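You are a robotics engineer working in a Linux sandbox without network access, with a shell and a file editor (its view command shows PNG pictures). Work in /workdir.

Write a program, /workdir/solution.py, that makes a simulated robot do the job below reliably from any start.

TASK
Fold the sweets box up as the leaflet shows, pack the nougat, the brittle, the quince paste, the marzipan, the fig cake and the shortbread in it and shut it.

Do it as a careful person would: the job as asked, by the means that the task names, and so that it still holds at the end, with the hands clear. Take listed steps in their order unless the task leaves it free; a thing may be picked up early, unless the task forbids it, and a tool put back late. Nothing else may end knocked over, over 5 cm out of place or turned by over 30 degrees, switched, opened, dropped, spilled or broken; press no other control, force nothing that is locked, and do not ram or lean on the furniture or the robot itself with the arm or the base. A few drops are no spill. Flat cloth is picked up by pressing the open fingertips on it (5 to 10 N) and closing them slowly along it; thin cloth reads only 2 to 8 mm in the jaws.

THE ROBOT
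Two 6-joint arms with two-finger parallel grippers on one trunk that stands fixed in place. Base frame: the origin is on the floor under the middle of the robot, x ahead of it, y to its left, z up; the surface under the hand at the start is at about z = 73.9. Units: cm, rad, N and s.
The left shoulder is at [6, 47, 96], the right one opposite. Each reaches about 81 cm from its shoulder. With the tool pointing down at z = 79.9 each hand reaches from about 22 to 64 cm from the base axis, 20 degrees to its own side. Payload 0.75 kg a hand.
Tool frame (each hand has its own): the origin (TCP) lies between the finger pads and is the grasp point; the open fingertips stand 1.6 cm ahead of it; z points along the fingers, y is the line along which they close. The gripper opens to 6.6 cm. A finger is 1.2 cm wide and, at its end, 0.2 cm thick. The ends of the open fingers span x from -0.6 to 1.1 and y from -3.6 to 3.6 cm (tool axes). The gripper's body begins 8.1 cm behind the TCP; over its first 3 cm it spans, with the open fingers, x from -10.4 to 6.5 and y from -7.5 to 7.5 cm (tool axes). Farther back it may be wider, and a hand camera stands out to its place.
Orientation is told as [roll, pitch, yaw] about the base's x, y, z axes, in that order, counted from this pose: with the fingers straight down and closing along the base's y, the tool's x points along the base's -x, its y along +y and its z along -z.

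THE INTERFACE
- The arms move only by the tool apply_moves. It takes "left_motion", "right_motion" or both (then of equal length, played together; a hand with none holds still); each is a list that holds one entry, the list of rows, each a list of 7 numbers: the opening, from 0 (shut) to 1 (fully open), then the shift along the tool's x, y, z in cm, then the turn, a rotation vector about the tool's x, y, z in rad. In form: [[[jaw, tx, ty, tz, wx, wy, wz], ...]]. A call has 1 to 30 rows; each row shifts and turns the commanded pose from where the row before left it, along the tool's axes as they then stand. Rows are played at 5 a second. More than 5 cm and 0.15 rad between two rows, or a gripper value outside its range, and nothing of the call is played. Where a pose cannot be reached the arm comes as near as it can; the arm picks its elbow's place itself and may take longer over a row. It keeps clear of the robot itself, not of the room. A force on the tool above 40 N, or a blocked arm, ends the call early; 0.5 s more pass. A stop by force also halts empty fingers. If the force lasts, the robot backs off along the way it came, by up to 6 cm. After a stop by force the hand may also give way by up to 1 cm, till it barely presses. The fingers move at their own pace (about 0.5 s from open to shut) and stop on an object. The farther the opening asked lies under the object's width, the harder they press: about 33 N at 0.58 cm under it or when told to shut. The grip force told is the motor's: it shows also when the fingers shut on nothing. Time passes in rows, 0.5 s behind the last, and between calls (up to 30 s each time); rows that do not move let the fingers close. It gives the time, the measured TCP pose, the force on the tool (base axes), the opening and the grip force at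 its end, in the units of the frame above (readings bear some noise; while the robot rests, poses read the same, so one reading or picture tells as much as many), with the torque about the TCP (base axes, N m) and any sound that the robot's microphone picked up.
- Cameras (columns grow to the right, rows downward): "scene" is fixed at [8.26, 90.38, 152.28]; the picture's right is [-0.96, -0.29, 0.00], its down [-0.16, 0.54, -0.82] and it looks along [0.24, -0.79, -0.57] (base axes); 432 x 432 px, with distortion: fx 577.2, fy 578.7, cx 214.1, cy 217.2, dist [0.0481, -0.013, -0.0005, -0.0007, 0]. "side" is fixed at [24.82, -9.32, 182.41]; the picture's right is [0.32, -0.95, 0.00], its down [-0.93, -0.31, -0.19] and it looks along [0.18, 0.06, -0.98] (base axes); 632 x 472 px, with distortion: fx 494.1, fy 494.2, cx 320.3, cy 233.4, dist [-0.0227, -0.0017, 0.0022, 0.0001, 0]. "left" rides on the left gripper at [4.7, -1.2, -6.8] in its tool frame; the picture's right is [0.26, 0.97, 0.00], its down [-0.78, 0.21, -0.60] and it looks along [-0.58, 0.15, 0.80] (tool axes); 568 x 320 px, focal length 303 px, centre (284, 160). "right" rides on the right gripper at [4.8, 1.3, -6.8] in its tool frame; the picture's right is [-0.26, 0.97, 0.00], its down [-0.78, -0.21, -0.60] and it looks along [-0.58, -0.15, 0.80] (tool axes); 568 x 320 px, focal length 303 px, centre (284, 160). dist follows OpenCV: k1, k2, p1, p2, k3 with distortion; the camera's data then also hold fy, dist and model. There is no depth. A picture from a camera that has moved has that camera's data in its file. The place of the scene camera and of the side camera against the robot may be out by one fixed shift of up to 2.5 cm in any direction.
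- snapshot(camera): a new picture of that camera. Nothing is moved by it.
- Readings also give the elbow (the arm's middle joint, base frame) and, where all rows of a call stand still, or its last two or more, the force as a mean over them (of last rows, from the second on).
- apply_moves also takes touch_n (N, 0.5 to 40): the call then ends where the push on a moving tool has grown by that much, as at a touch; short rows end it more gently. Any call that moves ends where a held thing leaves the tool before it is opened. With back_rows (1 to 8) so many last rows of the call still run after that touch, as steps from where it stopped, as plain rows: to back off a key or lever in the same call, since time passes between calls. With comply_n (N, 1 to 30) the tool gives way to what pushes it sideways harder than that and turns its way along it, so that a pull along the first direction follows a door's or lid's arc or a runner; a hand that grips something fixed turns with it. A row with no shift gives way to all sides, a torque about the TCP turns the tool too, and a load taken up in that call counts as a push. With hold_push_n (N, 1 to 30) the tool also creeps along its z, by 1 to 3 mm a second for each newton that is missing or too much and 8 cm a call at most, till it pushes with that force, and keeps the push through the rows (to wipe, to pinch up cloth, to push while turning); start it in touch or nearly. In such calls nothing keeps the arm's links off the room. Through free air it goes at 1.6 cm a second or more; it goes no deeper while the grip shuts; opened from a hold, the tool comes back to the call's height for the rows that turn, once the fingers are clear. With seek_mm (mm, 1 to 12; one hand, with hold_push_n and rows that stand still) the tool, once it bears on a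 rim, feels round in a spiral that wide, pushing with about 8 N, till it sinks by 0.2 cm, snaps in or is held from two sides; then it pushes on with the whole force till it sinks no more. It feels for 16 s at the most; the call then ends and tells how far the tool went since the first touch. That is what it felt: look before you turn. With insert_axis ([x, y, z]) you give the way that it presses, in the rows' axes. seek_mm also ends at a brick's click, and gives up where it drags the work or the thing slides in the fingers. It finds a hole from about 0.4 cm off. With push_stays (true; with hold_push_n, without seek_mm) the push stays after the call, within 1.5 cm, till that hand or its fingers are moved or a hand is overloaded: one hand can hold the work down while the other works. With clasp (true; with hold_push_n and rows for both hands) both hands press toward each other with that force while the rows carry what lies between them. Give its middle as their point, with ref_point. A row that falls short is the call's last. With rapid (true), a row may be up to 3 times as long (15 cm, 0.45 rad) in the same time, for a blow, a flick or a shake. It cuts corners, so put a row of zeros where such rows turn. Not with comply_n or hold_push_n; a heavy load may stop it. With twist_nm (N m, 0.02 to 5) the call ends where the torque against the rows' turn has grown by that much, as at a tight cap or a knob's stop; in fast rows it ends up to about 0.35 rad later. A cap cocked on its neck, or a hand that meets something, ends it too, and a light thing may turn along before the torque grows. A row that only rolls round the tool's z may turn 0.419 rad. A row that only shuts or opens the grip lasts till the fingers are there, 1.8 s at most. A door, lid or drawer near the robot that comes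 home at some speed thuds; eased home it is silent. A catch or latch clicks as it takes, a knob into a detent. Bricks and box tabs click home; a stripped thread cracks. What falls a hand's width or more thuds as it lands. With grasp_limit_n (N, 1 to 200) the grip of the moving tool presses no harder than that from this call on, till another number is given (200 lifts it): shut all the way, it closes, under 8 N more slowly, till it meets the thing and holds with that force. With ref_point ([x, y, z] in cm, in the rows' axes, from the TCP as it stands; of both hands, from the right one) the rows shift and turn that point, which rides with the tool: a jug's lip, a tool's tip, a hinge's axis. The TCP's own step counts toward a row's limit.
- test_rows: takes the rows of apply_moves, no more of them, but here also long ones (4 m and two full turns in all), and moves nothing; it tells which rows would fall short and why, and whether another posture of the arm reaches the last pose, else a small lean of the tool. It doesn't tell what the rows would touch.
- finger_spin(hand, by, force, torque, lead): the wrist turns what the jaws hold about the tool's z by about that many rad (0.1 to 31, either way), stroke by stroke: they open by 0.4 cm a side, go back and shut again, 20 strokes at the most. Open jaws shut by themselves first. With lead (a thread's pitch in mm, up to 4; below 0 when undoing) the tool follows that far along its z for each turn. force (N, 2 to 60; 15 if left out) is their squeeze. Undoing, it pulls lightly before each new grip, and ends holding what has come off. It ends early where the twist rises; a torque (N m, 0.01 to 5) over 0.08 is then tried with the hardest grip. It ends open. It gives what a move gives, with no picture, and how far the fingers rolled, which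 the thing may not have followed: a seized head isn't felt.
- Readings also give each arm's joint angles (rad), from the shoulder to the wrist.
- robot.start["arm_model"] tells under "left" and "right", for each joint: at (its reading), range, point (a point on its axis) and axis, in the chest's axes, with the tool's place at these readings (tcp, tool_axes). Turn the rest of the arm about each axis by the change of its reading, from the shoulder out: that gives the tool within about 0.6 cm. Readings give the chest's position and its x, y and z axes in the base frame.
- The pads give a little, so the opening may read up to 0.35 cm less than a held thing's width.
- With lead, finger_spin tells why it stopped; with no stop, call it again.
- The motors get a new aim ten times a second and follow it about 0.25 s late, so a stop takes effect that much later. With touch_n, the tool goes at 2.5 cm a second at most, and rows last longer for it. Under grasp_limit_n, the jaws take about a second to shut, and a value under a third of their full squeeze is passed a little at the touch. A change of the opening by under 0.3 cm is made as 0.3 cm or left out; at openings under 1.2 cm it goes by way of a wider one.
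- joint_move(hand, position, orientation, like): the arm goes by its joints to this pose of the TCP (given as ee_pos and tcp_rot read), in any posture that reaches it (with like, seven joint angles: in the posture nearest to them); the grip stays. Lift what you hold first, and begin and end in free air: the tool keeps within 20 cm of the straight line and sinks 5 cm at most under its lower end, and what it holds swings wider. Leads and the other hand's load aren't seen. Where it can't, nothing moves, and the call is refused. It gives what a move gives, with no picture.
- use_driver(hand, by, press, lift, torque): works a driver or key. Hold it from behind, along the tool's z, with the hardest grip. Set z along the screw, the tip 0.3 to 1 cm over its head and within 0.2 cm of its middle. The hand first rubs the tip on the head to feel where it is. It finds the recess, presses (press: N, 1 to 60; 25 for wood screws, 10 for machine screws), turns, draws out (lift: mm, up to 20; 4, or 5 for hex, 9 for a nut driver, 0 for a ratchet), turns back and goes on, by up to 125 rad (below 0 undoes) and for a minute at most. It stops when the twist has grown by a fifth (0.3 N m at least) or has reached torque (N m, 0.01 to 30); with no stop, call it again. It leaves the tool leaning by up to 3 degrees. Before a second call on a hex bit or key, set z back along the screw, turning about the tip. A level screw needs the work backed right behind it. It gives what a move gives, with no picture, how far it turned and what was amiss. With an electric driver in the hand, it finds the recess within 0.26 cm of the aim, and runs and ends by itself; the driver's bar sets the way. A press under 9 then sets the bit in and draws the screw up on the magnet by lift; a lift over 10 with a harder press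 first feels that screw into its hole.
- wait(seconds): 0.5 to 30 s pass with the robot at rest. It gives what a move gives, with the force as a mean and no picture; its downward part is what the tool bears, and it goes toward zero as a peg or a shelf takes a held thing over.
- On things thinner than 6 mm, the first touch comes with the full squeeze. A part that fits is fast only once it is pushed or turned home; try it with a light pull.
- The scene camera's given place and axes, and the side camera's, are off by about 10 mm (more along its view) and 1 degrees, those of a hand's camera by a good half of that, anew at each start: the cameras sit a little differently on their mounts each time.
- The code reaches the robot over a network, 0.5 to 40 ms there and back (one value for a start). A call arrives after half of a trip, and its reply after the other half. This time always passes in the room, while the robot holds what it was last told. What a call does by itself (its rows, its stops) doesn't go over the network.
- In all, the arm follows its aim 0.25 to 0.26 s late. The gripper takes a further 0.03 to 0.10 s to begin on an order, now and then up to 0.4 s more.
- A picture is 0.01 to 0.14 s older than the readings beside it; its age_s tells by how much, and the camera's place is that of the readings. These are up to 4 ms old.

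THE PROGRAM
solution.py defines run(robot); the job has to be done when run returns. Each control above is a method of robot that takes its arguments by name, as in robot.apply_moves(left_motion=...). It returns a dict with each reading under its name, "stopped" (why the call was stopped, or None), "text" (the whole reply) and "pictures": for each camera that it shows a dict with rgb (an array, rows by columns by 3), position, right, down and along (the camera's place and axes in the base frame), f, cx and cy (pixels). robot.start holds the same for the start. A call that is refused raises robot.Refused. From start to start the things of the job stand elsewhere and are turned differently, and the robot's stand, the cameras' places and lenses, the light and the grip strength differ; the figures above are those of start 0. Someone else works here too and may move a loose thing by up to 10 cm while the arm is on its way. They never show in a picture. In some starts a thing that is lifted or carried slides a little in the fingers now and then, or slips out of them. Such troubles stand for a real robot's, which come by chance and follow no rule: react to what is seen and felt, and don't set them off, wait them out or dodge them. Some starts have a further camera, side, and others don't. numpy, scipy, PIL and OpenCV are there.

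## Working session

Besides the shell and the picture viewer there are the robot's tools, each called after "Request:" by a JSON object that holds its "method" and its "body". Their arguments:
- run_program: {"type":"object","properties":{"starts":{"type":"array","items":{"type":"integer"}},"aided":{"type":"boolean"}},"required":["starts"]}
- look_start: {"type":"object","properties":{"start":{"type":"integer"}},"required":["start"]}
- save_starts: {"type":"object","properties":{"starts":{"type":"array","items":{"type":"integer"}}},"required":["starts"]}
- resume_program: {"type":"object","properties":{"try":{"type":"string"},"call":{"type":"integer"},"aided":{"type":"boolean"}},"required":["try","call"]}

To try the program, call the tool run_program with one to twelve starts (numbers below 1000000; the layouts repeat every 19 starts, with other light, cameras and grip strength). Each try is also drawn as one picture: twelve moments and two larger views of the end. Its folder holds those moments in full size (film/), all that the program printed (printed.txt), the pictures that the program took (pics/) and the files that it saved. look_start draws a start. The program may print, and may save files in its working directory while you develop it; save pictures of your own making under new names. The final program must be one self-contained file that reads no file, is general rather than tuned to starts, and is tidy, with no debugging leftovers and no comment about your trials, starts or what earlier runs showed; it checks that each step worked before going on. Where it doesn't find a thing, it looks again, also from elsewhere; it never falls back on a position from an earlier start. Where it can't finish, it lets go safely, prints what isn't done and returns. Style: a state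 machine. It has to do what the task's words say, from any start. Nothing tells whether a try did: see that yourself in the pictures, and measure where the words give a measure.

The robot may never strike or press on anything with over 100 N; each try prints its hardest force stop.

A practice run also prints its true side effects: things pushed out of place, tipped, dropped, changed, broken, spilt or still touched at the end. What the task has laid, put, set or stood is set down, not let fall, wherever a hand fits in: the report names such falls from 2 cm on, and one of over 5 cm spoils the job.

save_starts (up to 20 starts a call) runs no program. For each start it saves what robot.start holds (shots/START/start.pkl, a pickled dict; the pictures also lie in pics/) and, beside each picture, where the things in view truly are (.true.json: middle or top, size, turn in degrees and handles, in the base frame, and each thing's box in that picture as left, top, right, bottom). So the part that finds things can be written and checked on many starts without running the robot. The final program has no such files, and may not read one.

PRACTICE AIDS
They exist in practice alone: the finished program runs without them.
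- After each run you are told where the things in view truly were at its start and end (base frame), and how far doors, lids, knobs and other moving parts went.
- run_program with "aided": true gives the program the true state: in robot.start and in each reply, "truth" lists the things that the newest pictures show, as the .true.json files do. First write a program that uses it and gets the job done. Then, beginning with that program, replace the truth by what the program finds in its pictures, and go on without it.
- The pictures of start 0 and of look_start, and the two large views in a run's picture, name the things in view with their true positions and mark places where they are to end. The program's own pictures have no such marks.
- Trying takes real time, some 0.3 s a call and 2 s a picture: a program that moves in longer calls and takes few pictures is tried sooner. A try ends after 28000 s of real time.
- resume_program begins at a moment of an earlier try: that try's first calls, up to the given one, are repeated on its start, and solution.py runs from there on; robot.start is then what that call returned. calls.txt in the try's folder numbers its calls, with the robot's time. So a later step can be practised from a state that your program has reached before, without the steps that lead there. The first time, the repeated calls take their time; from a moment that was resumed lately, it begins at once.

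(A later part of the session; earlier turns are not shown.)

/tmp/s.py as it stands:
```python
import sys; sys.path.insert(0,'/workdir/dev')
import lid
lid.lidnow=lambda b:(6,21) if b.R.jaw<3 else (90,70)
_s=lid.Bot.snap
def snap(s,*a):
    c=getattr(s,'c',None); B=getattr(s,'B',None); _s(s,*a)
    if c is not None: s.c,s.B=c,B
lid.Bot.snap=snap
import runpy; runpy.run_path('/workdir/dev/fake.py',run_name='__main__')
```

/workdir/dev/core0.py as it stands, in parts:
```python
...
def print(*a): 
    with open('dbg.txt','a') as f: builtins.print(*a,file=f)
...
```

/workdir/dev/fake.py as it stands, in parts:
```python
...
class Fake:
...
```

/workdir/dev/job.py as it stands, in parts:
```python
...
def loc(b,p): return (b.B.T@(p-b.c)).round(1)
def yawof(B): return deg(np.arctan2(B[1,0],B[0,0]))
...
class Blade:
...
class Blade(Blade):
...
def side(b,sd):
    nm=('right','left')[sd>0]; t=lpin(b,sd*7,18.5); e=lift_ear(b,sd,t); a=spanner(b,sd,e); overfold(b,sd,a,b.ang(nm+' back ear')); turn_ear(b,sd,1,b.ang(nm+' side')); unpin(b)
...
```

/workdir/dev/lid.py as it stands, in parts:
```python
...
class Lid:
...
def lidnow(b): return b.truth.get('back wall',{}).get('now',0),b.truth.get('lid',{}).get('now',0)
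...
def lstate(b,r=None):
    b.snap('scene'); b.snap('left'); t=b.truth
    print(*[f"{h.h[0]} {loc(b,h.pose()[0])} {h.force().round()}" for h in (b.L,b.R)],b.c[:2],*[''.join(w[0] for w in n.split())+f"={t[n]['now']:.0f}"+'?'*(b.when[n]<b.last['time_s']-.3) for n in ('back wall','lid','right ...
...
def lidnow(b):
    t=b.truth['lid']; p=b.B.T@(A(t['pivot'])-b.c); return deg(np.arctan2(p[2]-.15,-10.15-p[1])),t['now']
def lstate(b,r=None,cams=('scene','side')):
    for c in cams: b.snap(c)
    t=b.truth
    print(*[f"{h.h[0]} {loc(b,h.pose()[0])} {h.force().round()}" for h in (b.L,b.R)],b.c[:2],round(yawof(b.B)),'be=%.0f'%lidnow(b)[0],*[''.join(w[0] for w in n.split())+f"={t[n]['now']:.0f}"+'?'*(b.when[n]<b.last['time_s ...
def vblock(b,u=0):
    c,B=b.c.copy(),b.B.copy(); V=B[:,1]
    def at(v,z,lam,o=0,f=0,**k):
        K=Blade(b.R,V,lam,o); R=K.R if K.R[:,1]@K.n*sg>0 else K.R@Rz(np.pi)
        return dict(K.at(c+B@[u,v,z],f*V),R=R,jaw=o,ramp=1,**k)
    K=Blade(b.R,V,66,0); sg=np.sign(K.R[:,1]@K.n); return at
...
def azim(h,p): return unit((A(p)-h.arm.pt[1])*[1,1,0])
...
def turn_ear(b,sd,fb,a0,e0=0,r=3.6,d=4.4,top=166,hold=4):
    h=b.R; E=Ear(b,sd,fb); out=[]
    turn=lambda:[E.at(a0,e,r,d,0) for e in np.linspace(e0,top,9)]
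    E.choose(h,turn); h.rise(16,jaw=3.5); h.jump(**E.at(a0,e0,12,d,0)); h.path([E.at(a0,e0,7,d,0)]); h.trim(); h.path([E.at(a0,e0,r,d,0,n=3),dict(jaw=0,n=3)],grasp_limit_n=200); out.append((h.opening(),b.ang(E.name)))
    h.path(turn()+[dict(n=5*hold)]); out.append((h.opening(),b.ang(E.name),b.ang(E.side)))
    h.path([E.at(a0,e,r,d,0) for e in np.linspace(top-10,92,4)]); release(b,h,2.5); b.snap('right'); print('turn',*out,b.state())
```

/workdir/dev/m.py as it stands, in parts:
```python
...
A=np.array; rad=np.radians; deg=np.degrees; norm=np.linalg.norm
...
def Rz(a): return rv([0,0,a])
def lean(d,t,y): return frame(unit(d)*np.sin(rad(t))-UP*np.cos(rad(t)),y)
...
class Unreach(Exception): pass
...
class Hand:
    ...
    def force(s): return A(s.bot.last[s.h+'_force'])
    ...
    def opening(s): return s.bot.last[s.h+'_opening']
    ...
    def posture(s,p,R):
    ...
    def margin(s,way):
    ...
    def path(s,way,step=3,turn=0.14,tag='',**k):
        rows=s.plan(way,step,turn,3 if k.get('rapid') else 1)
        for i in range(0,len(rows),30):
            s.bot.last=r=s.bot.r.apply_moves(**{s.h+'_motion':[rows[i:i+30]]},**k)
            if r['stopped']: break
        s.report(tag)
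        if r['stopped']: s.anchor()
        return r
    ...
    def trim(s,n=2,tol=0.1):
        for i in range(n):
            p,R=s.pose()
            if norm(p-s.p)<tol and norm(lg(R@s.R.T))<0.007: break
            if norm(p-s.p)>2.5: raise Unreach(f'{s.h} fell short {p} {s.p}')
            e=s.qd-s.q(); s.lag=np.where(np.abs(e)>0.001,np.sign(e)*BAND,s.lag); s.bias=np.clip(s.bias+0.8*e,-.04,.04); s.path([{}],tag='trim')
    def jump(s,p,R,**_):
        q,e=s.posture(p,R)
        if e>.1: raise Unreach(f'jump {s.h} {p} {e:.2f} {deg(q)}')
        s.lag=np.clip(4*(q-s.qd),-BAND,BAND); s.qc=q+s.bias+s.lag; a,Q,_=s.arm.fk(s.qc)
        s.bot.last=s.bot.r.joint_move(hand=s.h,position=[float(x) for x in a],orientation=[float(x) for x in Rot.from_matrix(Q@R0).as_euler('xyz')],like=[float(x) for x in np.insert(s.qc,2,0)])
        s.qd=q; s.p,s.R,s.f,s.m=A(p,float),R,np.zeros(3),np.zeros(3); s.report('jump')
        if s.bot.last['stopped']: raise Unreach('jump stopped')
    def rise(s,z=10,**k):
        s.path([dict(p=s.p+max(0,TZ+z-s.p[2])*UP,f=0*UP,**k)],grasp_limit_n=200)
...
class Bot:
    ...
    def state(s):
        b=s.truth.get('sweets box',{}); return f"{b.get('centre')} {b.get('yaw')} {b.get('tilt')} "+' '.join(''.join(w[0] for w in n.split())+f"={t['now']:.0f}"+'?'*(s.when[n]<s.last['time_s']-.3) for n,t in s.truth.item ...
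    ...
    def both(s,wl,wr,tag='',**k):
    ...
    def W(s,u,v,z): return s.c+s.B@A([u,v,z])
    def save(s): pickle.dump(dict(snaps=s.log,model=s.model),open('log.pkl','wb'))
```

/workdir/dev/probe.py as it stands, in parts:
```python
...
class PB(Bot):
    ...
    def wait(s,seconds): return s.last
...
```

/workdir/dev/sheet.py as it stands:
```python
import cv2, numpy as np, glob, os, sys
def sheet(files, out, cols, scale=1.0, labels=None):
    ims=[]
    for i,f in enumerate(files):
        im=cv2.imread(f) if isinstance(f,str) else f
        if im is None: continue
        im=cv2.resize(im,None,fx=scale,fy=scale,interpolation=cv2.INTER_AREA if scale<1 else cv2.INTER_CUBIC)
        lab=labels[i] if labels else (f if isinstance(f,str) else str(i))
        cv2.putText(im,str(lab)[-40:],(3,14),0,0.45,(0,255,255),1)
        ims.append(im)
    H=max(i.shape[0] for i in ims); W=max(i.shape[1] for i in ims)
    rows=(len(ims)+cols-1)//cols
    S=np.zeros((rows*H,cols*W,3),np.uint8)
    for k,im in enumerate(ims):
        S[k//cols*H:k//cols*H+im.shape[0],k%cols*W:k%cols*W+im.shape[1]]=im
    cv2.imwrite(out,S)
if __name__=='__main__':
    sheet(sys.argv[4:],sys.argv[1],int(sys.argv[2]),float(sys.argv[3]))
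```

```bash
cd /workdir; cat dev/fingerfit.py dev/blankfit.py dev/camlib.py; tail -70 runs/088_start17/calls.txt | cut -c1-90 | sed -n '10,48p'
```

```text
import pickle,cv2,numpy as np,sys
sys.path.insert(0,'/workdir/dev')
from core0 import Rof,rv,lg,A,unit
from scipy.optimize import least_squares
from scipy.ndimage import map_coordinates
from sheet import sheet
np.set_printoptions(precision=3,suppress=True,linewidth=200)
sets=[]
for run in ('005_start17','005_start14','005_start1'):
    L=pickle.load(open(f'/workdir/runs/{run}/log.pkl','rb'))['snaps']
    for h in('right','left'):
        S=[s for s in L if s['tag']=='jaw' and s['cam']==h][:4]
        s=S[0]; R=Rof(s['read'][h+'_tcp_rot']); p=s['pic']
        sets.append(dict(name=run+h,pos=R.T@(p['position']-s['read'][h+'_ee_pos']),R=A([p['right'],p['down'],p['along']])@R,f=p['f'],
          ims=[(cv2.GaussianBlur(s['pic']['rgb'].astype(np.float32)[:,:,:2].mean(2),(0,0),0.8),s['read'][h+'_opening'],s['pic']['rgb']) for s in S]))
def verts(g,open_,sg):
    w,t,x1,y1,x2,y2,x3,y3,y0,y4=g
    V=A([[-w,0,1.6],[w,0,1.6],[w,t,1.6],[-w,t,1.6],[x1,y1,-1],[x3,y3,-1],[x2,y2,-1],[x1,y4,-1]])
    V[:,1]=sg*(V[:,1]+open_/2+y0); return V
def proj(S,c,P):
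    q=(P-S['pos']-c[:3])@(S['R']@rv(c[3:])).T
    return q[...,:2]/q[...,2:]*S['f']+[284-0.5,160-0.5]
g0=A([0.6,0.2,-1.0,0.1,1.3,0.9,1.3,0.1,0,0.9]); g=g0.copy(); C=np.zeros((len(sets),6))
def collect(rng):
    obs=[]
    for k,S in enumerate(sets):
        for im,o,_ in S['ims']:
            for sg in(-1,1):
                uv=proj(S,C[k],verts(g,o,sg)); H=cv2.convexHull(uv.astype(np.float32),returnPoints=False).ravel(); ctr=uv.mean(0)
                for a,b in zip(H,np.roll(H,-1)):
                    if a>3 and b>3: continue
                    d=uv[b]-uv[a]; Ln=np.linalg.norm(d); n=A([d[1],-d[0]])/Ln
                    if n@(uv[a]-ctr)<0: n=-n
                    for t in np.arange(2.5,Ln-2,4)/Ln:
                        x=uv[a]+t*d; ts=np.arange(-rng,rng+.1,.5); pts=x+ts[:,None]*n
                        if pts.min()<1 or pts[:,0].max()>566 or pts[:,1].max()>318: continue
                        pr=map_coordinates(im,pts[:,::-1].T,order=1); gr=np.gradient(pr); i=np.argmax(gr[1:-1])+1
                        if gr[i]<4: continue
                        off=0.5*(gr[i-1]-gr[i+1])/(gr[i-1]-2*gr[i]+gr[i+1]-1e-6)
                        obs.append((k,o,sg,a,b,*(x+(ts[i]+0.5*np.clip(off,-1,1))*n)))
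    return A(obs)
for it,rng in enumerate((30,25,20,12,8,5,3,3)):
    O=collect(rng); groups={}
    for i,o in enumerate(O): groups.setdefault(tuple(o[:3]),[]).append(i)
    def res(x):
        g=x[:10]; C=x[10:].reshape(-1,6); r=np.zeros(len(O))
        for (k,o,sg),I in groups.items():
            uv=proj(sets[int(k)],C[int(k)],verts(g,o,sg)); a=uv[O[I,3].astype(int)]; b=uv[O[I,4].astype(int)]; d=b-a; e=O[I,5:]-a
            r[I]=(d[:,0]*e[:,1]-d[:,1]*e[:,0])/np.linalg.norm(d,axis=1)
        return np.r_[r,(g-g0)/(0.02 if it<2 else 0.3),(C/A([.4,.4,.4,.004,.004,.004])).ravel()]
    sol=least_squares(res,np.r_[g,C.ravel()],loss='soft_l1',f_scale=rng/6,max_nfev=15); g=sol.x[:10]; C=sol.x[10:].reshape(-1,6)
    print(rng,len(O),np.median(np.abs(sol.fun[:len(O)])),g)
for S,c in zip(sets,C): print(S['name'],S['pos'],c[:3],np.degrees(c[3:]))
pickle.dump({S['name']:(S['pos']+c[:3],S['R']@rv(c[3:])) for S,c in zip(sets,C)},open('/workdir/dev/mounts.pkl','wb'))
ims=[]
for k,S in enumerate(sets):
    im,o,rgb=S['ims'][k%2]; v=cv2.resize(rgb[:,:,::-1],None,fx=2,fy=2)
    for sg in(-1,1):
        uv=(proj(S,C[k],verts(g,o,sg))+.5)*2-.5
        for a,b in((0,1),(1,2),(2,3),(3,0),(0,4),(1,5),(2,6),(3,7)): cv2.line(v,tuple((uv[a]*16).astype(int)),tuple((uv[b]*16).astype(int)),(0,255,0),1,cv2.LINE_AA,4)
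    ims.append(v[120:520,240:960])
sheet(ims,'/workdir/view/a.png',2)
import pickle,cv2,numpy as np,sys
sys.path.insert(0,'/workdir/dev')
from core0 import Rof,rv,lg,A,unit,Rz,Arm,IDX
from scipy.optimize import least_squares
from scipy.ndimage import map_coordinates
from sheet import sheet
np.set_printoptions(precision=2,suppress=True,linewidth=200)
mounts=pickle.load(open('/workdir/dev/mounts.pkl','rb'))
# half outline (u>0), card on the left when walking along; each row: start, end
SEG=A([[0,20.3,4.0,20.3],[4.2,20.65,7.2,20.65],[7.6,20.3,9.85,20.3],[9.85,20.3,9.85,15.9],
 [10.5,15.75,13.9,15.75],[13.9,15.75,14.9,13.9],[14.9,13.9,14.9,10.1],[15.05,9.8,15.05,-9.8],[14.9,-10.1,14.9,-13.5],[14.9,-13.5,13.9,-15.4],[13.9,-15.4,10.5,-15.4],
 [10.2,-15.8,11.6,-16.6],[11.6,-16.6,13.0,-18.4],[13.0,-18.4,13.8,-20.3],[13.8,-20.5,13.8,-32.3],[13.8,-32.3,9.9,-33.7],[9.2,-34.6,8.1,-38.5],[8.1,-38.5,0,-38.5],
 [7.5,9.3,4.0,9.3],[4.0,9.75,7.5,9.75],[10.2,15.0,10.2,10.2],[10.5,10.2,10.5,15.0],[10.1,-10.2,10.1,-15.0],[10.5,-15.0,10.5,-10.2]])
SEG[18]=[4.0,9.3,7.5,9.3]; SEG[19]=[7.5,9.75,4.0,9.75]
def samples(SEG,step=0.5):
    out=[]
    for k,s in enumerate(SEG):
        L=np.hypot(*(s[2:]-s[:2])); n=max(2,int(L/step))
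        for t in (np.arange(n)+.5)/n:
            for sg in(1,-1): out.append((k,t,sg))
    return A(out)
SM=samples(SEG); K=SM[:,0].astype(int)
def pts(SEG):
    s=SEG[K]; p=s[:,:2]+SM[:,1:2]*(s[:,2:]-s[:,:2]); d=s[:,2:]-s[:,:2]; n=np.c_[-d[:,1],d[:,0]]/np.linalg.norm(d,axis=1)[:,None]
    m=np.c_[SM[:,2],np.ones(len(SM))]
    return np.c_[p*m,0*K],np.c_[n*m,0*K]
def proj(pos,R,P,f=303.4):
    q=(P-pos)@R.T; return q[:,:2]/np.maximum(q[:,2:],.5)*f+[283.5,159.5]
def fmask(mt,o):
    M=np.zeros((320,568),np.uint8)
    for sg in(-1,1):
        V=A([[-.5,0,1.6],[.5,0,1.6],[.5,.17,1.6],[-3,.6,-5.5],[1.9,3.4,-5.5],[2.4,0.5,-5.5],[-3,3.4,-5.5],[2,2,-3],[2.8,3.4,-4.5]]); V[:,1]=sg*(V[:,1]+o/2)
        cv2.fillConvexPoly(M,cv2.convexHull(proj(*mt,V).astype(np.int32)),1)
    return cv2.dilate(M,np.ones((7,7)))
def search(im,M,pos,R,P,N,rng):
    uv=proj(pos,R,P); T=np.cross(N,[0,0,1]); t=proj(pos,R,P+T*.1)-uv; n=np.c_[t[:,1],-t[:,0]]; n/=np.linalg.norm(n,axis=1)[:,None]+1e-9
    n*=np.sign(((proj(pos,R,P+N*.1)-uv)*n).sum(1))[:,None]
    ts=np.arange(-rng,rng+.1,.5); X=uv[:,None]+ts[None,:,None]*n[:,None]
    pr=map_coordinates(im,[X[...,1],X[...,0]],order=1,mode='nearest'); bad=map_coordinates(M,[X[...,1],X[...,0]],order=0,cval=1)
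    g=-np.gradient(pr,axis=1)*(bad==0); i=np.argmax(g[:,1:-1]*(1-0.3*np.abs(ts[1:-1])/rng),1)+1; r=np.arange(len(P))
    off=0.5*(g[r,i-1]-g[r,i+1])/(g[r,i-1]-2*g[r,i]+g[r,i+1]-1e-6)
    ok=(g[r,i]>3)&(bad[:,len(ts)//2]==0)&(((P-pos)@R[2])>3)
    return ok,uv+(ts[i]+.5*np.clip(off,-1,1))[:,None]*n,n
V=[]
for run in ('005_start17','005_start14','005_start1'):
    D=pickle.load(open(f'/workdir/runs/{run}/log.pkl','rb')); T={k:t for s in D['snaps'] for k,t in s['truth'].items()}
    c=A(T['sweets box']['centre']); d=A(T['sweets box inner wall']['centre'])-T['sweets box lid flap']['centre']; yaw=np.arctan2(-d[0],d[1]); c[2]=74.2; B=Rz(yaw)
    for s in D['snaps']:
        if s['tag']!='cal': continue
        h=s['cam']; mt=mounts[run+h]; Rt=Rof(s['read'][h+'_tcp_rot']); pt=A(s['read'][h+'_ee_pos'])
        im=cv2.GaussianBlur(s['pic']['rgb'].astype(np.float32)[:,:,1],(0,0),0.8)
        V.append(dict(run=run,h=h,s=s,mt=mt,im=im,M=fmask(mt,6.6),pos=B.T@(pt+Rt@mt[0]-c),R=mt[1]@Rt.T@B,B=B,c=c,model=D['model'][h],tip=B.T@(pt-c)))
def cam(v,x): Q=rv(x[3:]); return v['tip']+Q@(v['pos']-v['tip'])+x[:3],v['R']@Q.T
def fit(v,x,ranges,P,N):
    for rng in ranges:
        ok,obs,n=search(v['im'],v['M'],*cam(v,x),P,N,rng)
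        if rng>6: ok&=K<18
        f=lambda x:np.r_[((proj(*cam(v,x),P[ok])-obs[ok])*n[ok]).sum(1),x/A([.7,.7,.7,.06,.06,.06])*max(1,rng/4)]
        sol=least_squares(f,x,loss='cauchy',f_scale=max(.5,rng/6),max_nfev=8); x=sol.x
    v.update(x=x,ok=ok,obs=obs,n=n,r=sol.fun[:-6]); return (np.abs(sol.fun[:-6])<1.5).sum()
P,N=pts(SEG); rs=np.random.default_rng(0)
for v in V:
    best=[(fit(v,np.r_[0,0,0,rs.normal(size=3)*.05*(i>0)],(36,24,16,10,6,4),P,N),v['x']) for i in range(3)]
    fit(v,max(best,key=lambda b:b[0])[1],(4,3),P,N)
S0=SEG.copy(); Nn=S0[:,2:]-S0[:,:2]; Nn=np.c_[-Nn[:,1],Nn[:,0]]/np.linalg.norm(Nn,axis=1)[:,None]
for it in range(8):
    rows=[];rhs=[]
    for v in V:
        ok=v['ok']; 
        if ok.sum()<30 or np.median(np.abs(v['r']))>1: continue
        a=((proj(*cam(v,v['x']),(P+N*.01)[ok])-proj(*cam(v,v['x']),P[ok]))*v['n'][ok]).sum(1)/.01; w=1/np.sqrt(1+v['r']**2)
        J=np.zeros((ok.sum(),2*len(SEG))); r=np.arange(ok.sum()); J[r,2*K[ok]]=a*(1-SM[ok,1])*w; J[r,2*K[ok]+1]=a*SM[ok,1]*w; rows.append(J); rhs.append(-v['r']*w)
    J=np.vstack(rows); d=np.linalg.solve(J.T@J+30*np.eye(J.shape[1]),J.T@np.concatenate(rhs)).reshape(-1,2)
    SEG[:,:2]+=d[:,:1]*Nn; SEG[:,2:]+=d[:,1:]*Nn; P,N=pts(SEG)
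    for v in V: fit(v,v['x'],(5,3),P,N)
print(SEG); print(np.round([np.median(np.abs(v['r'])) for v in V],2))
out=[]
for v in V:
    pos,R=cam(v,v['x']); Rt=(v['mt'][1].T@R@v['B'].T).T; pt=v['B']@pos+v['c']-Rt@v['mt'][0]
    Jn=np.array([(((proj(*cam(v,v['x']+1e-4*e),P[v['ok']])-proj(pos,R,P[v['ok']]))*v['n'][v['ok']]).sum(1))/1e-4 for e in np.eye(6)]).T
    out.append(dict(run=v['run'],h=v['h'],read=v['s']['read'],p=pt,R=Rt,n=v['ok'].sum(),med=np.median(np.abs(v['r'])),model=v['model'],H=Jn.T@Jn,B=v['B']))
pickle.dump(out,open('/workdir/dev/trueposes.pkl','wb'))
ims=[]
for v in V[::12]:
    im=v['s']['pic']['rgb'][:,:,::-1].copy()
    for p in proj(*cam(v,v['x']),P)[v['ok']]: cv2.circle(im,tuple(p.round().astype(int)),1,(0,0,255),-1)
    ims.append(im)
sheet(ims,'/workdir/view/a.png',3)
import numpy as np, cv2, json, pickle
def loadpic(png):
    d=json.load(open(png[:-4]+'.json'))
    d={k:(np.array(v,float) if isinstance(v,list) else v) for k,v in d.items()}
    d['rgb']=cv2.imread(png)[:,:,::-1].copy()
    return d
def project(pic,P):
    P=np.asarray(P,float)
    R=np.array([pic['right'],pic['down'],pic['along']])
    q=(P-pic['position'])@R.T
    x=q[...,0]/q[...,2]; y=q[...,1]/q[...,2]
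    if 'dist' in pic:
        k1,k2,p1,p2,k3=pic['dist']; r2=x*x+y*y
        s=1+k1*r2+k2*r2*r2+k3*r2**3
        x,y=x*s+2*p1*x*y+p2*(r2+2*x*x), y*s+p1*(r2+2*y*y)+2*p2*x*y
    return np.stack([pic['f']*x+pic['cx'],pic.get('fy',pic['f'])*y+pic['cy']],-1)
def topview(pic,x0,x1,y0,y1,z,ppc):
    """image: up = +x, left = +y"""
    X,Y=np.meshgrid(np.arange(x1,x0,-1/ppc),np.arange(y1,y0,-1/ppc),indexing='ij')
    uv=project(pic,np.stack([X,Y,np.full_like(X,z)],-1)).astype(np.float32)
    return cv2.remap(pic['rgb'],uv[...,0],uv[...,1],cv2.INTER_CUBIC)
763 818.8 s apply_moves
764 819.6 s apply_moves
765 822.1 s apply_moves
766 822.2 s snapshot
767 822.2 s snapshot
768 823.2 s apply_moves
769 823.9 s apply_moves
770 824.7 s apply_moves
771 826.6 s apply_moves
772 827.6 s apply_moves
773 829.4 s joint_move
774 830.4 s apply_moves
775 831.1 s apply_moves
776 831.9 s apply_moves
777 834.2 s apply_moves
778 834.2 s snapshot
779 840.8 s apply_moves
780 842.8 s apply_moves
781 842.8 s snapshot
782 842.8 s snapshot
783 845.6 s apply_moves
784 848.2 s apply_moves
785 848.2 s snapshot
786 849.4 s apply_moves
787 850.8 s joint_move
788 851.7 s apply_moves
789 852.5 s apply_moves
790 854.8 s apply_moves
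791 854.9 s snapshot
792 861.4 s apply_moves
793 863.4 s apply_moves
794 863.4 s snapshot
795 863.4 s snapshot
796 866.2 s apply_moves
797 868.4 s apply_moves
798 868.4 s snapshot
799 869.3 s apply_moves
800 870.1 s apply_moves
801 872.0 s apply_moves
```

```bash
cd /workdir; cat >> dev/lid.py <<'EOF'
SW={'nougat':(9,3.8,-5.3,1.8),'brittle':(8.5,3,0,2),'quince paste':(6,4.2,5.2,2.8),'marzipan':(6.2,3.6,0,4.3),'fig cake':(5.2,4.4,5.2,4),'shortbread':(5,4,-5.2,4.2)}
def pack(b,n):
    h=b.L; l,w,u,v=SW[n]; t=b.truth[n]; c=A([*t['centre'][:2],TZ+.65]); V=b.B[:,1]; slot=b.W(u,v,.7); side=lambda d:np.cross(UP,d)
    for la in range(12,46,3):
        RP=lean(-V,la,side(-V))
        if h.margin([dict(p=slot+z*UP,R=RP) for z in (0,7)])>.03: break
    opts=[]
    for k in ((0,90,180,270) if l<5.5 else (0,180)):
        for mis in (0,-12,12):
            d=Rz(rad(t['yaw']+k+mis))[:,0]
            if d@azim(h,c)<0: continue
            for lb in range(0,46,5): opts.append((abs(lb-la)+1.5*abs(mis)+4*(k%180>0),lean(d,lb,side(d)),(w,l)[k%180>0],lb,mis))
    for _,R,g,lb,mis in sorted(opts,key=lambda o:o[0]):
        if h.margin([dict(p=c+z*UP,R=R) for z in (0,8)])>.03: break
    h.rise(9,jaw=min(6.6,g+2.2)); h.jump(c+8*UP,R); h.path([dict(p=c+3.2*UP)]); h.trim(); h.path([dict(p=c,n=3)]); h.path([dict(jaw=0,n=6)],grasp_limit_n=5); f0=h.force()[2]
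    h.path([dict(p=c+3.5*UP,n=3),dict(n=3)]); b.snap('left'); o=[la,lb,mis,h.opening(),b.last['left_finger_force'],b.truth[n]['tilt']]
    h.path([dict(p=b.W(u,15,8),R=RP),dict(p=slot+7*UP),dict(p=slot+3*UP)]); h.trim(); b.snap('left'); o+=[h.opening(),b.truth[n]['tilt']]
    h.path([dict(p=slot,n=4),{}]); o+=[h.force().round()]; h.path([dict(jaw=h.opening()+.8,n=3),dict(p=slot+8*UP)],grasp_limit_n=200); b.snap('left')
    print(n,*o,loc(b,A(b.truth[n]['centre'])),round(b.truth[n]['yaw']-yawof(b.B)-90)%180,b.c[:2])
def rake(b):
    h=b.R; V=b.B[:,1]; R=lean(V,8,b.B[:,0]); R=max((R,R@Rz(np.pi)),key=lambda R:-abs(h.posture(b.W(0,0,1),R)[0][5])); b.L.path([dict(p=b.W(0,20,12))]); h.rise(22,jaw=1.4); h.jump(b.W(0,6,20),R)
    for n in list(SW)[:3]:
        l,w,u,v=SW[n]; h.path([dict(p=b.W(u,v+l/2+1.4,6.5)),dict(p=b.W(u,v+l/2+1.4,3.5))]); h.trim(); h.path([dict(p=b.W(u,v+l/2+1.4,.9),n=2),dict(p=b.W(u,.6,.9),n=6),{},dict(p=b.W(u,1.6,1.2)),dict(p=b.W(u,2,6.5))])
    h.path([dict(p=b.W(0,0,20)),dict(p=b.W(0,-20,24))]); b.snap('side'); print('rake',*[(loc(b,A(b.truth[n]['centre'])),round(b.truth[n]['yaw']-yawof(b.B)-90)%180) for n in list(SW)[:3]],b.c[:2])
def shut(b):
    L,R=b.L,b.R; c0=b.c.copy(); V=b.B[:,1]
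    t=b.W(0,8.8,5.25); K=Blade(L,azim(L,t),56,0); L.path([dict(f=O,jaw=0)]); L.jump(**K.at(t+5*UP+2*V)); L.path([K.at(t+2*UP)]); L.trim(); L.path([K.at(t,n=3),K.at(t,-4*UP,n=2),K.at(t,-13*UP,n=2)]); lstate(b)
    at=vblock(b); be,la=lidnow(b); e=Lid(b,be,la); t=loc(b,e.H+16.5*e.e-1.5*e.n); R.rise(22,jaw=0)
    R.jump(**at(t[1]-10,t[2]+9,66)); R.path([at(t[1]-10,t[2],66),at(t[1],t[2],66)]); R.trim()
    def step(r):
        lstate(b,r)
        if norm(b.c-c0)>3: raise Unreach('box moved')
        if R.force()[2]>18 or R.force()@V<-15: raise Unreach('jam')
    step(R.path([at(-24,13,66),at(-18,13,66),at(-15.5,9,66,n=3),at(-14.5,4.3,66,n=4),at(-10.4,4.2,66,f=2,n=6)]))
    step(R.path([at(-10.4,4.2,66,6.6,f=2,n=5),at(-10.6,4.2,25,6.6,f=0,n=8)])); L.path([dict(f=O,n=2),K.at(b.W(0,10.5,5.8)),K.at(b.W(0,14,7))])
    step(R.path([at(-10.6,4.2,21,6.6,f=0,n=3)])); la=lidnow(b)[1]
    def tuck(la,d=0,r=2.0): return K.at(b.W(0,-10.15+19.3*cs(la)[1]+d,max(5.7,5.05+19.3*cs(la)[0]-r)))
    L.path([tuck(la,3.5)]); L.trim(); step(L.path([dict(tuck(la,0),n=5)]))
    for l,lam in ((la+(82-la)/2,21-(82-la)/2),(82,21-(82-la))): step(b.both([dict(tuck(l,-.1),n=4)],[at(-10.6,4.2,lam,6.6,n=4)]))
    step(L.path([K.at(b.W(0,12,8),n=3)])); step(R.path([at(-10.4,4.2,8,6.6,f=0,n=4)]))
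    t=b.W(0,7.5,5.3); K=Blade(L,azim(L,t),38,0); L.path([K.at(t+3*UP)]); L.trim(); lstate(b,L.path([K.at(t,n=3),K.at(t,-4*UP,n=2)]))
    for P in (10,18): lstate(b,L.path([K.at(t,-P*UP,n=3)]))
    R.path([dict(p=R.p-2*V+3*UP,f=O,n=3),dict(p=R.p-2*V+12*UP)]); lstate(b); L.path([K.at(t,n=2),K.at(t+2*UP,n=4),K.at(t+8*UP+6*V)]); b.last=b.r.wait(seconds=5); lstate(b,b.last)
EOF
cat > solution.py <<'EOF'
import sys,time; sys.path.insert(0,'/workdir/dev')
from lid import *
import lid
def run(robot):
    b=Bot(robot,17); L=b.L; R=b.R; L.jaw=0; R.jaw=0
    try:
        L.path([dict(p=L.p+[0,2,2])]); R.path([dict(p=R.p+[2,-3,12]),dict(p=R.p+[4,-14,17])]); lstate(b); lid.lidnow=lambda b,f=lidnow:f(b) if 'lid' in b.truth or R.jaw>3 else (6,21)
        turn_ear(b,1,-1,89,78); turn_ear(b,-1,-1,89,82); R.rise(24); R.path([dict(p=b.W(0,-20,24))]); b.snap('side'); b.snap('scene')
        for n in SW:
            pack(b,n)
            if n=='quince paste': rake(b)
        shut(b)
    except (Unreach,robot.Refused) as e: print('FAIL',e)
    finally: b.snap('scene'); b.snap('right'); print(b.state()); b.save()
EOF
python3 /tmp/s.py 088_start17 10 2>&1 | cut -c1-160 | grep -v '^l '
```

```text
turn (0.19, 92.2) (0.19, 92.2, 89.4) [33.4, -15.1, 74.2] -162.0 1 wt=89 fw=89 iw=90 rs=90 ls=89 rbe=93 lbe=92 bw=6 llw=93 rlw=93
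turn (0.19, 92.8) (0.19, 92.8, 89.7) [33.4, -15.1, 74.2] -162.0 1 wt=89 fw=89 iw=90 rs=90 ls=89 rbe=93 lbe=92 bw=6 llw=93 rlw=93
nougat 18 20 0 0.19 20.9 0 0.19 0 [ 1. -4. 12.] [ 3.2 26.2  0.9] 77 [ 33.4 -15.1]
brittle 18 20 0 0.19 20.9 0 0.19 0 [ 1. -4. 12.] [ 7.3 35.9  0.9] 48 [ 33.4 -15.1]
quince paste 21 20 0 0.19 20.9 0 0.19 0 [ 1. -4. 12.] [13.1 22.   0.9] 68 [ 33.4 -15.1]
rake (array([ 3.2, 26.2,  0.9]), 77) (array([ 7.3, 35.9,  0.9]), 48) (array([13.1, 22. ,  0.9]), 68) [ 33.4 -15.1]
marzipan 12 10 0 0.19 20.9 0 0.19 0 [ 1. -4. 12.] [18.4 34.1  0.9] 42 [ 33.4 -15.1]
fig cake 15 15 0 0.19 20.9 0 0.19 0 [ 1. -4. 12.] [29.7 15.9  0.9] 92 [ 33.4 -15.1]
shortbread 12 10 0 0.19 20.9 0 0.19 0 [ 1. -4. 12.] [22.6 20.6  0.9] 108 [ 33.4 -15.1]
[33.4, -15.1, 74.2] -162.0 1 wt=89 fw=89 iw=90 rs=90 ls=89 rbe=93 lbe=92 bw=6 llw=93 rlw=93
sim s 205.20000000000073
```

```bash
cd /workdir; cat > /tmp/r2.py <<'EOF'
import sys; sys.path.insert(0,'/workdir/dev'); sys.argv=['x']
from lid import *
from fake import Fake
import os; os.chdir('/tmp/fake')
b=Bot(Fake('088_start17',10),17); b.snap('side'); h=b.L
print(h.arm.pt,deg(h.arm.rng))
for c,yaw in (((33.4,-15.1),18),((33,-13.5),14),((33,-13.5),0)):
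  b.c=A([*c,TZ]); b.B=Rz(rad(yaw)); V=b.B[:,1]; o=[]
  for u,v in ((-5.3,-3.8),(0,-3.6),(5.2,-2.6),(5.2,-4),(5.2,4)):
    for la in range(12,60,3):
        if h.margin([dict(p=b.W(u,v,.7+z),R=lean(-V,la,np.cross(UP,-V))) for z in (0,7)])>.03: break
    o.append((round(norm((b.W(u,v,0)-[6,47,0])[:2]),1),la))
  print(c,yaw,o)
EOF
python3 /tmp/r2.py
```

```text
[[  6.    47.    91.2 ]
 [  6.    47.    96.  ]
 [ 14.95  39.03 124.14]
 [ 29.73  25.88 121.16]
 [ 37.11  19.31 119.67]
 [ 36.99  19.39 109.2 ]] [[-175.  175.]
 [-104.   70.]
 [   2.  178.]
 [-175.  175.]
 [-105.  126.]
 [-175.  175.]]
(33.4, -15.1) 18 [(71.3, 39), (71.5, 39), (71.2, 39), (72.5, 45), (64.7, 15)]
(33, -13.5) 14 [(69.3, 30), (69.8, 33), (69.9, 33), (71.2, 39), (63.5, 12)]
(33, -13.5) 0 [(67.9, 27), (69.6, 36), (70.8, 45), (72.1, 57), (65.0, 18)]
```

```bash
cd /workdir; cat >> dev/lid.py <<'EOF'
SW={'nougat':(9,3.8,-4.9,-3.8),'brittle':(8.5,3,-.15,-3.8),'quince paste':(6,4.2,4.8,-2.9),'marzipan':(6.2,3.6,0,4.4),'fig cake':(5.2,4.4,5.2,4.2),'shortbread':(5,4,-5.2,4.4)}
EOF
sed -i "/rake(b)/d" solution.py; python3 /tmp/s.py 088_start17 10 2>&1 | cut -c1-60 | grep -v '^l '
```

```text
turn (0.19, 92.2) (0.19, 92.2, 89.4) [33.4, -15.1, 74.2] -16
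turn (0.19, 92.8) (0.19, 92.8, 89.7) [33.4, -15.1, 74.2] -16
nougat 39 20 0 0.19 20.9 0 0.19 0 [ 1. -4. 12.] [ 3.2 26.2  
brittle 39 20 0 0.19 20.9 0 0.19 0 [ 1. -4. 12.] [ 7.3 35.9 
quince paste 39 40 0 0.19 20.9 0 0.19 0 [ 1. -4. 12.] [13.1 
marzipan 12 10 0 0.19 20.9 0 0.19 0 [ 1. -4. 12.] [18.4 34.1
fig cake 15 15 0 0.19 20.9 0 0.19 0 [ 1. -4. 12.] [29.7 15.9
shortbread 12 10 0 0.19 20.9 0 0.19 0 [ 1. -4. 12.] [22.6 20
[33.4, -15.1, 74.2] -162.0 1 wt=89 fw=89 iw=90 rs=90 ls=89 r
sim s 184.90000000000077
```

Request:
{"method": "resume_program", "body": {"try": "083_start17", "call": 763, "aided": true}}

```text
start 17: the program ran to its end; ended at 902 s after 61 calls; force stops 0; side effects: sb nougat broken; sb brittle is still touched; sb nougat was dropped, not set down; nougat was let fall 5 cm into its place; picture: runs/089_start17/film.png
truly, at the start (base frame, cm): sweets box middle [41.2, -15.1, 74.0], turned -179.0 degrees; nougat middle [28.4, 10.8, 74.8], turned 5.0 degrees; sweets box inside top [41.2, -15.3, 74.2], turned -179.0 degrees; brittle middle [29.3, 21.3, 74.8], turned -24.0 degrees; quince paste middle [39.0, 9.9, 74.8], turned -4.0 degrees; marzipan middle [40.4, 23.0, 74.8], turned -30.0 degrees; fig cake middle [56.7, 9.2, 74.8], turned 20.0 degrees; shortbread middle [48.5, 11.5, 74.8], turned 36.0 degrees; sweets box inner wall middle [40.9, 3.0, 74.0], turned to 0.0 degrees (shut 90.0, open 0.0); sweets box right side middle [28.6, -15.4, 74.0], turned to 0.0 degrees (shut 90.0, open 0.0); sweets box wall top middle [40.9, 0.3, 74.0], turned to -0.0 degrees (shut 90.0, open 0.0); sweets box right front ear middle [28.4, -2.6, 74.0], turned to -0.0 degrees (shut 90.0, open 0.0); sweets box front wall middle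 [41.0, -2.5, 74.0], turned to -0.0 degrees (shut 90.0, open 0.0); sweets box right back ear middle [28.8, -27.9, 74.0], turned to 0.0 degrees (shut 90.0, open 0.0); sweets box back wall middle [41.4, -27.8, 74.0], turned to -0.0 degrees (shut 90.0, open 0.0); sweets box left side middle [53.8, -14.9, 74.0], turned to 0.0 degrees (shut 90.0, open 0.0)
truly, at the end (base frame, cm): sweets box middle [33.3, -18.3, 74.2], turned 169.0 degrees; nougat middle [31.4, 14.3, 74.8], turned -100.0 degrees; sweets box inside top [33.2, -18.4, 74.3], turned 169.0 degrees; brittle middle [29.7, 21.8, 78.2], turned -24.0 degrees; quince paste middle [39.1, 12.2, 74.8], turned -2.0 degrees; marzipan middle [40.4, 23.0, 74.8], turned -30.0 degrees; fig cake middle [56.7, 9.2, 74.8], turned 20.0 degrees; shortbread middle [48.5, 11.6, 74.8], turned 36.0 degrees; sweets box left back ear middle [38.7, -30.6, 76.8], turned to 62.1 degrees (shut 90.0, open 0.0); sweets box left side middle [43.2, -20.2, 76.6], turned to 89.3 degrees (shut 90.0, open 0.0); sweets box right back ear middle [23.9, -27.1, 76.8], turned to 76.0 degrees (shut 90.0, open 0.0); sweets box wall top middle [35.1, -8.5, 79.0], turned to 85.3 degrees (shut 90.0, open 0.0); sweets box back wall middle [30.8, -30.7, 74.2], turned to -3.8 degrees (shut 90.0, open 0.0); sweets box right side middle [23.3, -16.3, 76.6], turned to 89.1 degrees (shut 90.0, open 0.0); sweets box inner wall middle [35.1, -8.9, 76.6], turned to 93.8 degrees (shut 90.0, open 0.0); sweets box front wall middle [35.2, -8.3, 76.5], turned to 89.4 degrees (shut 90.0, open 0.0)
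truly, parts that move: sweets box inner wall turns from 90 (shut) to 0 (open) degrees: 0 at the start, 0 to 93.8 on the way, 93.8 at the end; sweets box right side turns from 90 (shut) to 0 (open) degrees: 0 at the start, 0 to 90.1 on the way, 89.1 at the end; sweets box wall top turns from 90 (shut) to 0 (open) degrees: -0 at the start, -0 to 89.2 on the way, 85.3 at the end; sweets box right front ear turns from 90 (shut) to 0 (open) degrees: -0 at the start, -0 to 89.6 on the way, 89.6 at the end; sweets box front wall turns from 90 (shut) to 0 (open) degrees: -0 at the start, -0 to 89.5 on the way, 89.4 at the end; sweets box right back ear turns from 90 (shut) to 0 (open) degrees: 0 at the start, 0 to 159 on the way, 76 at the end; sweets box back wall turns from 90 (shut) to 0 (open) degrees: -0 at the start, -3.8 to 5.9 on the way, -3.8 at the end; sweets box left side turns from 90 (shut) to 0 (open) degrees: 0 at the start, 0 to 89.4 on the way, 89.3 at the end
l [-0.7 11.5  9.6] [ 2. -4. -4.] r [ 5.7 -4.1 28.2] [ 3.  1. -2.] [ 33.4 -15.2] 18 be=21 la=9 wt=89 rbe=82 lbe=78 
turn (0.19, 78.6) (0.19, 128.2, 89.2) [39.7, -8.7, 74.0] 161.0 0 wt=89 fw=89? iw=90? rs=89 ls=89 rbe=82 lbe=61 bw=5 llw=93 l=21
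turn (0.19, 83.2) (0.19, 159.0, 90.1) [37.1, -4.9, 74.0] 178.0 0 wt=89 fw=89 iw=90 rs=90 ls=89? rbe=76 lbe=61? bw=5 llw=93? l=21 rlw=93
nougat 12 10 0 4.77 4.5 3 6.1 14 [-2.  8.  8.] [-8.5 32.5  2. ] 6 [ 33.3 -18.3]
FAIL left [ 32.43 -22.    81.6 ] 18.19 [ 62.74  68.67   3.95  30.16  60.07 -44.58]
[33.3, -18.3, 74.2] 169.0 1 wt=85 fw=89 iw=94 rs=89 ls=89 rbe=76 lbe=62 bw=-4 llw=93 l=21? rlw=93? lf=81? rfe=90?
```

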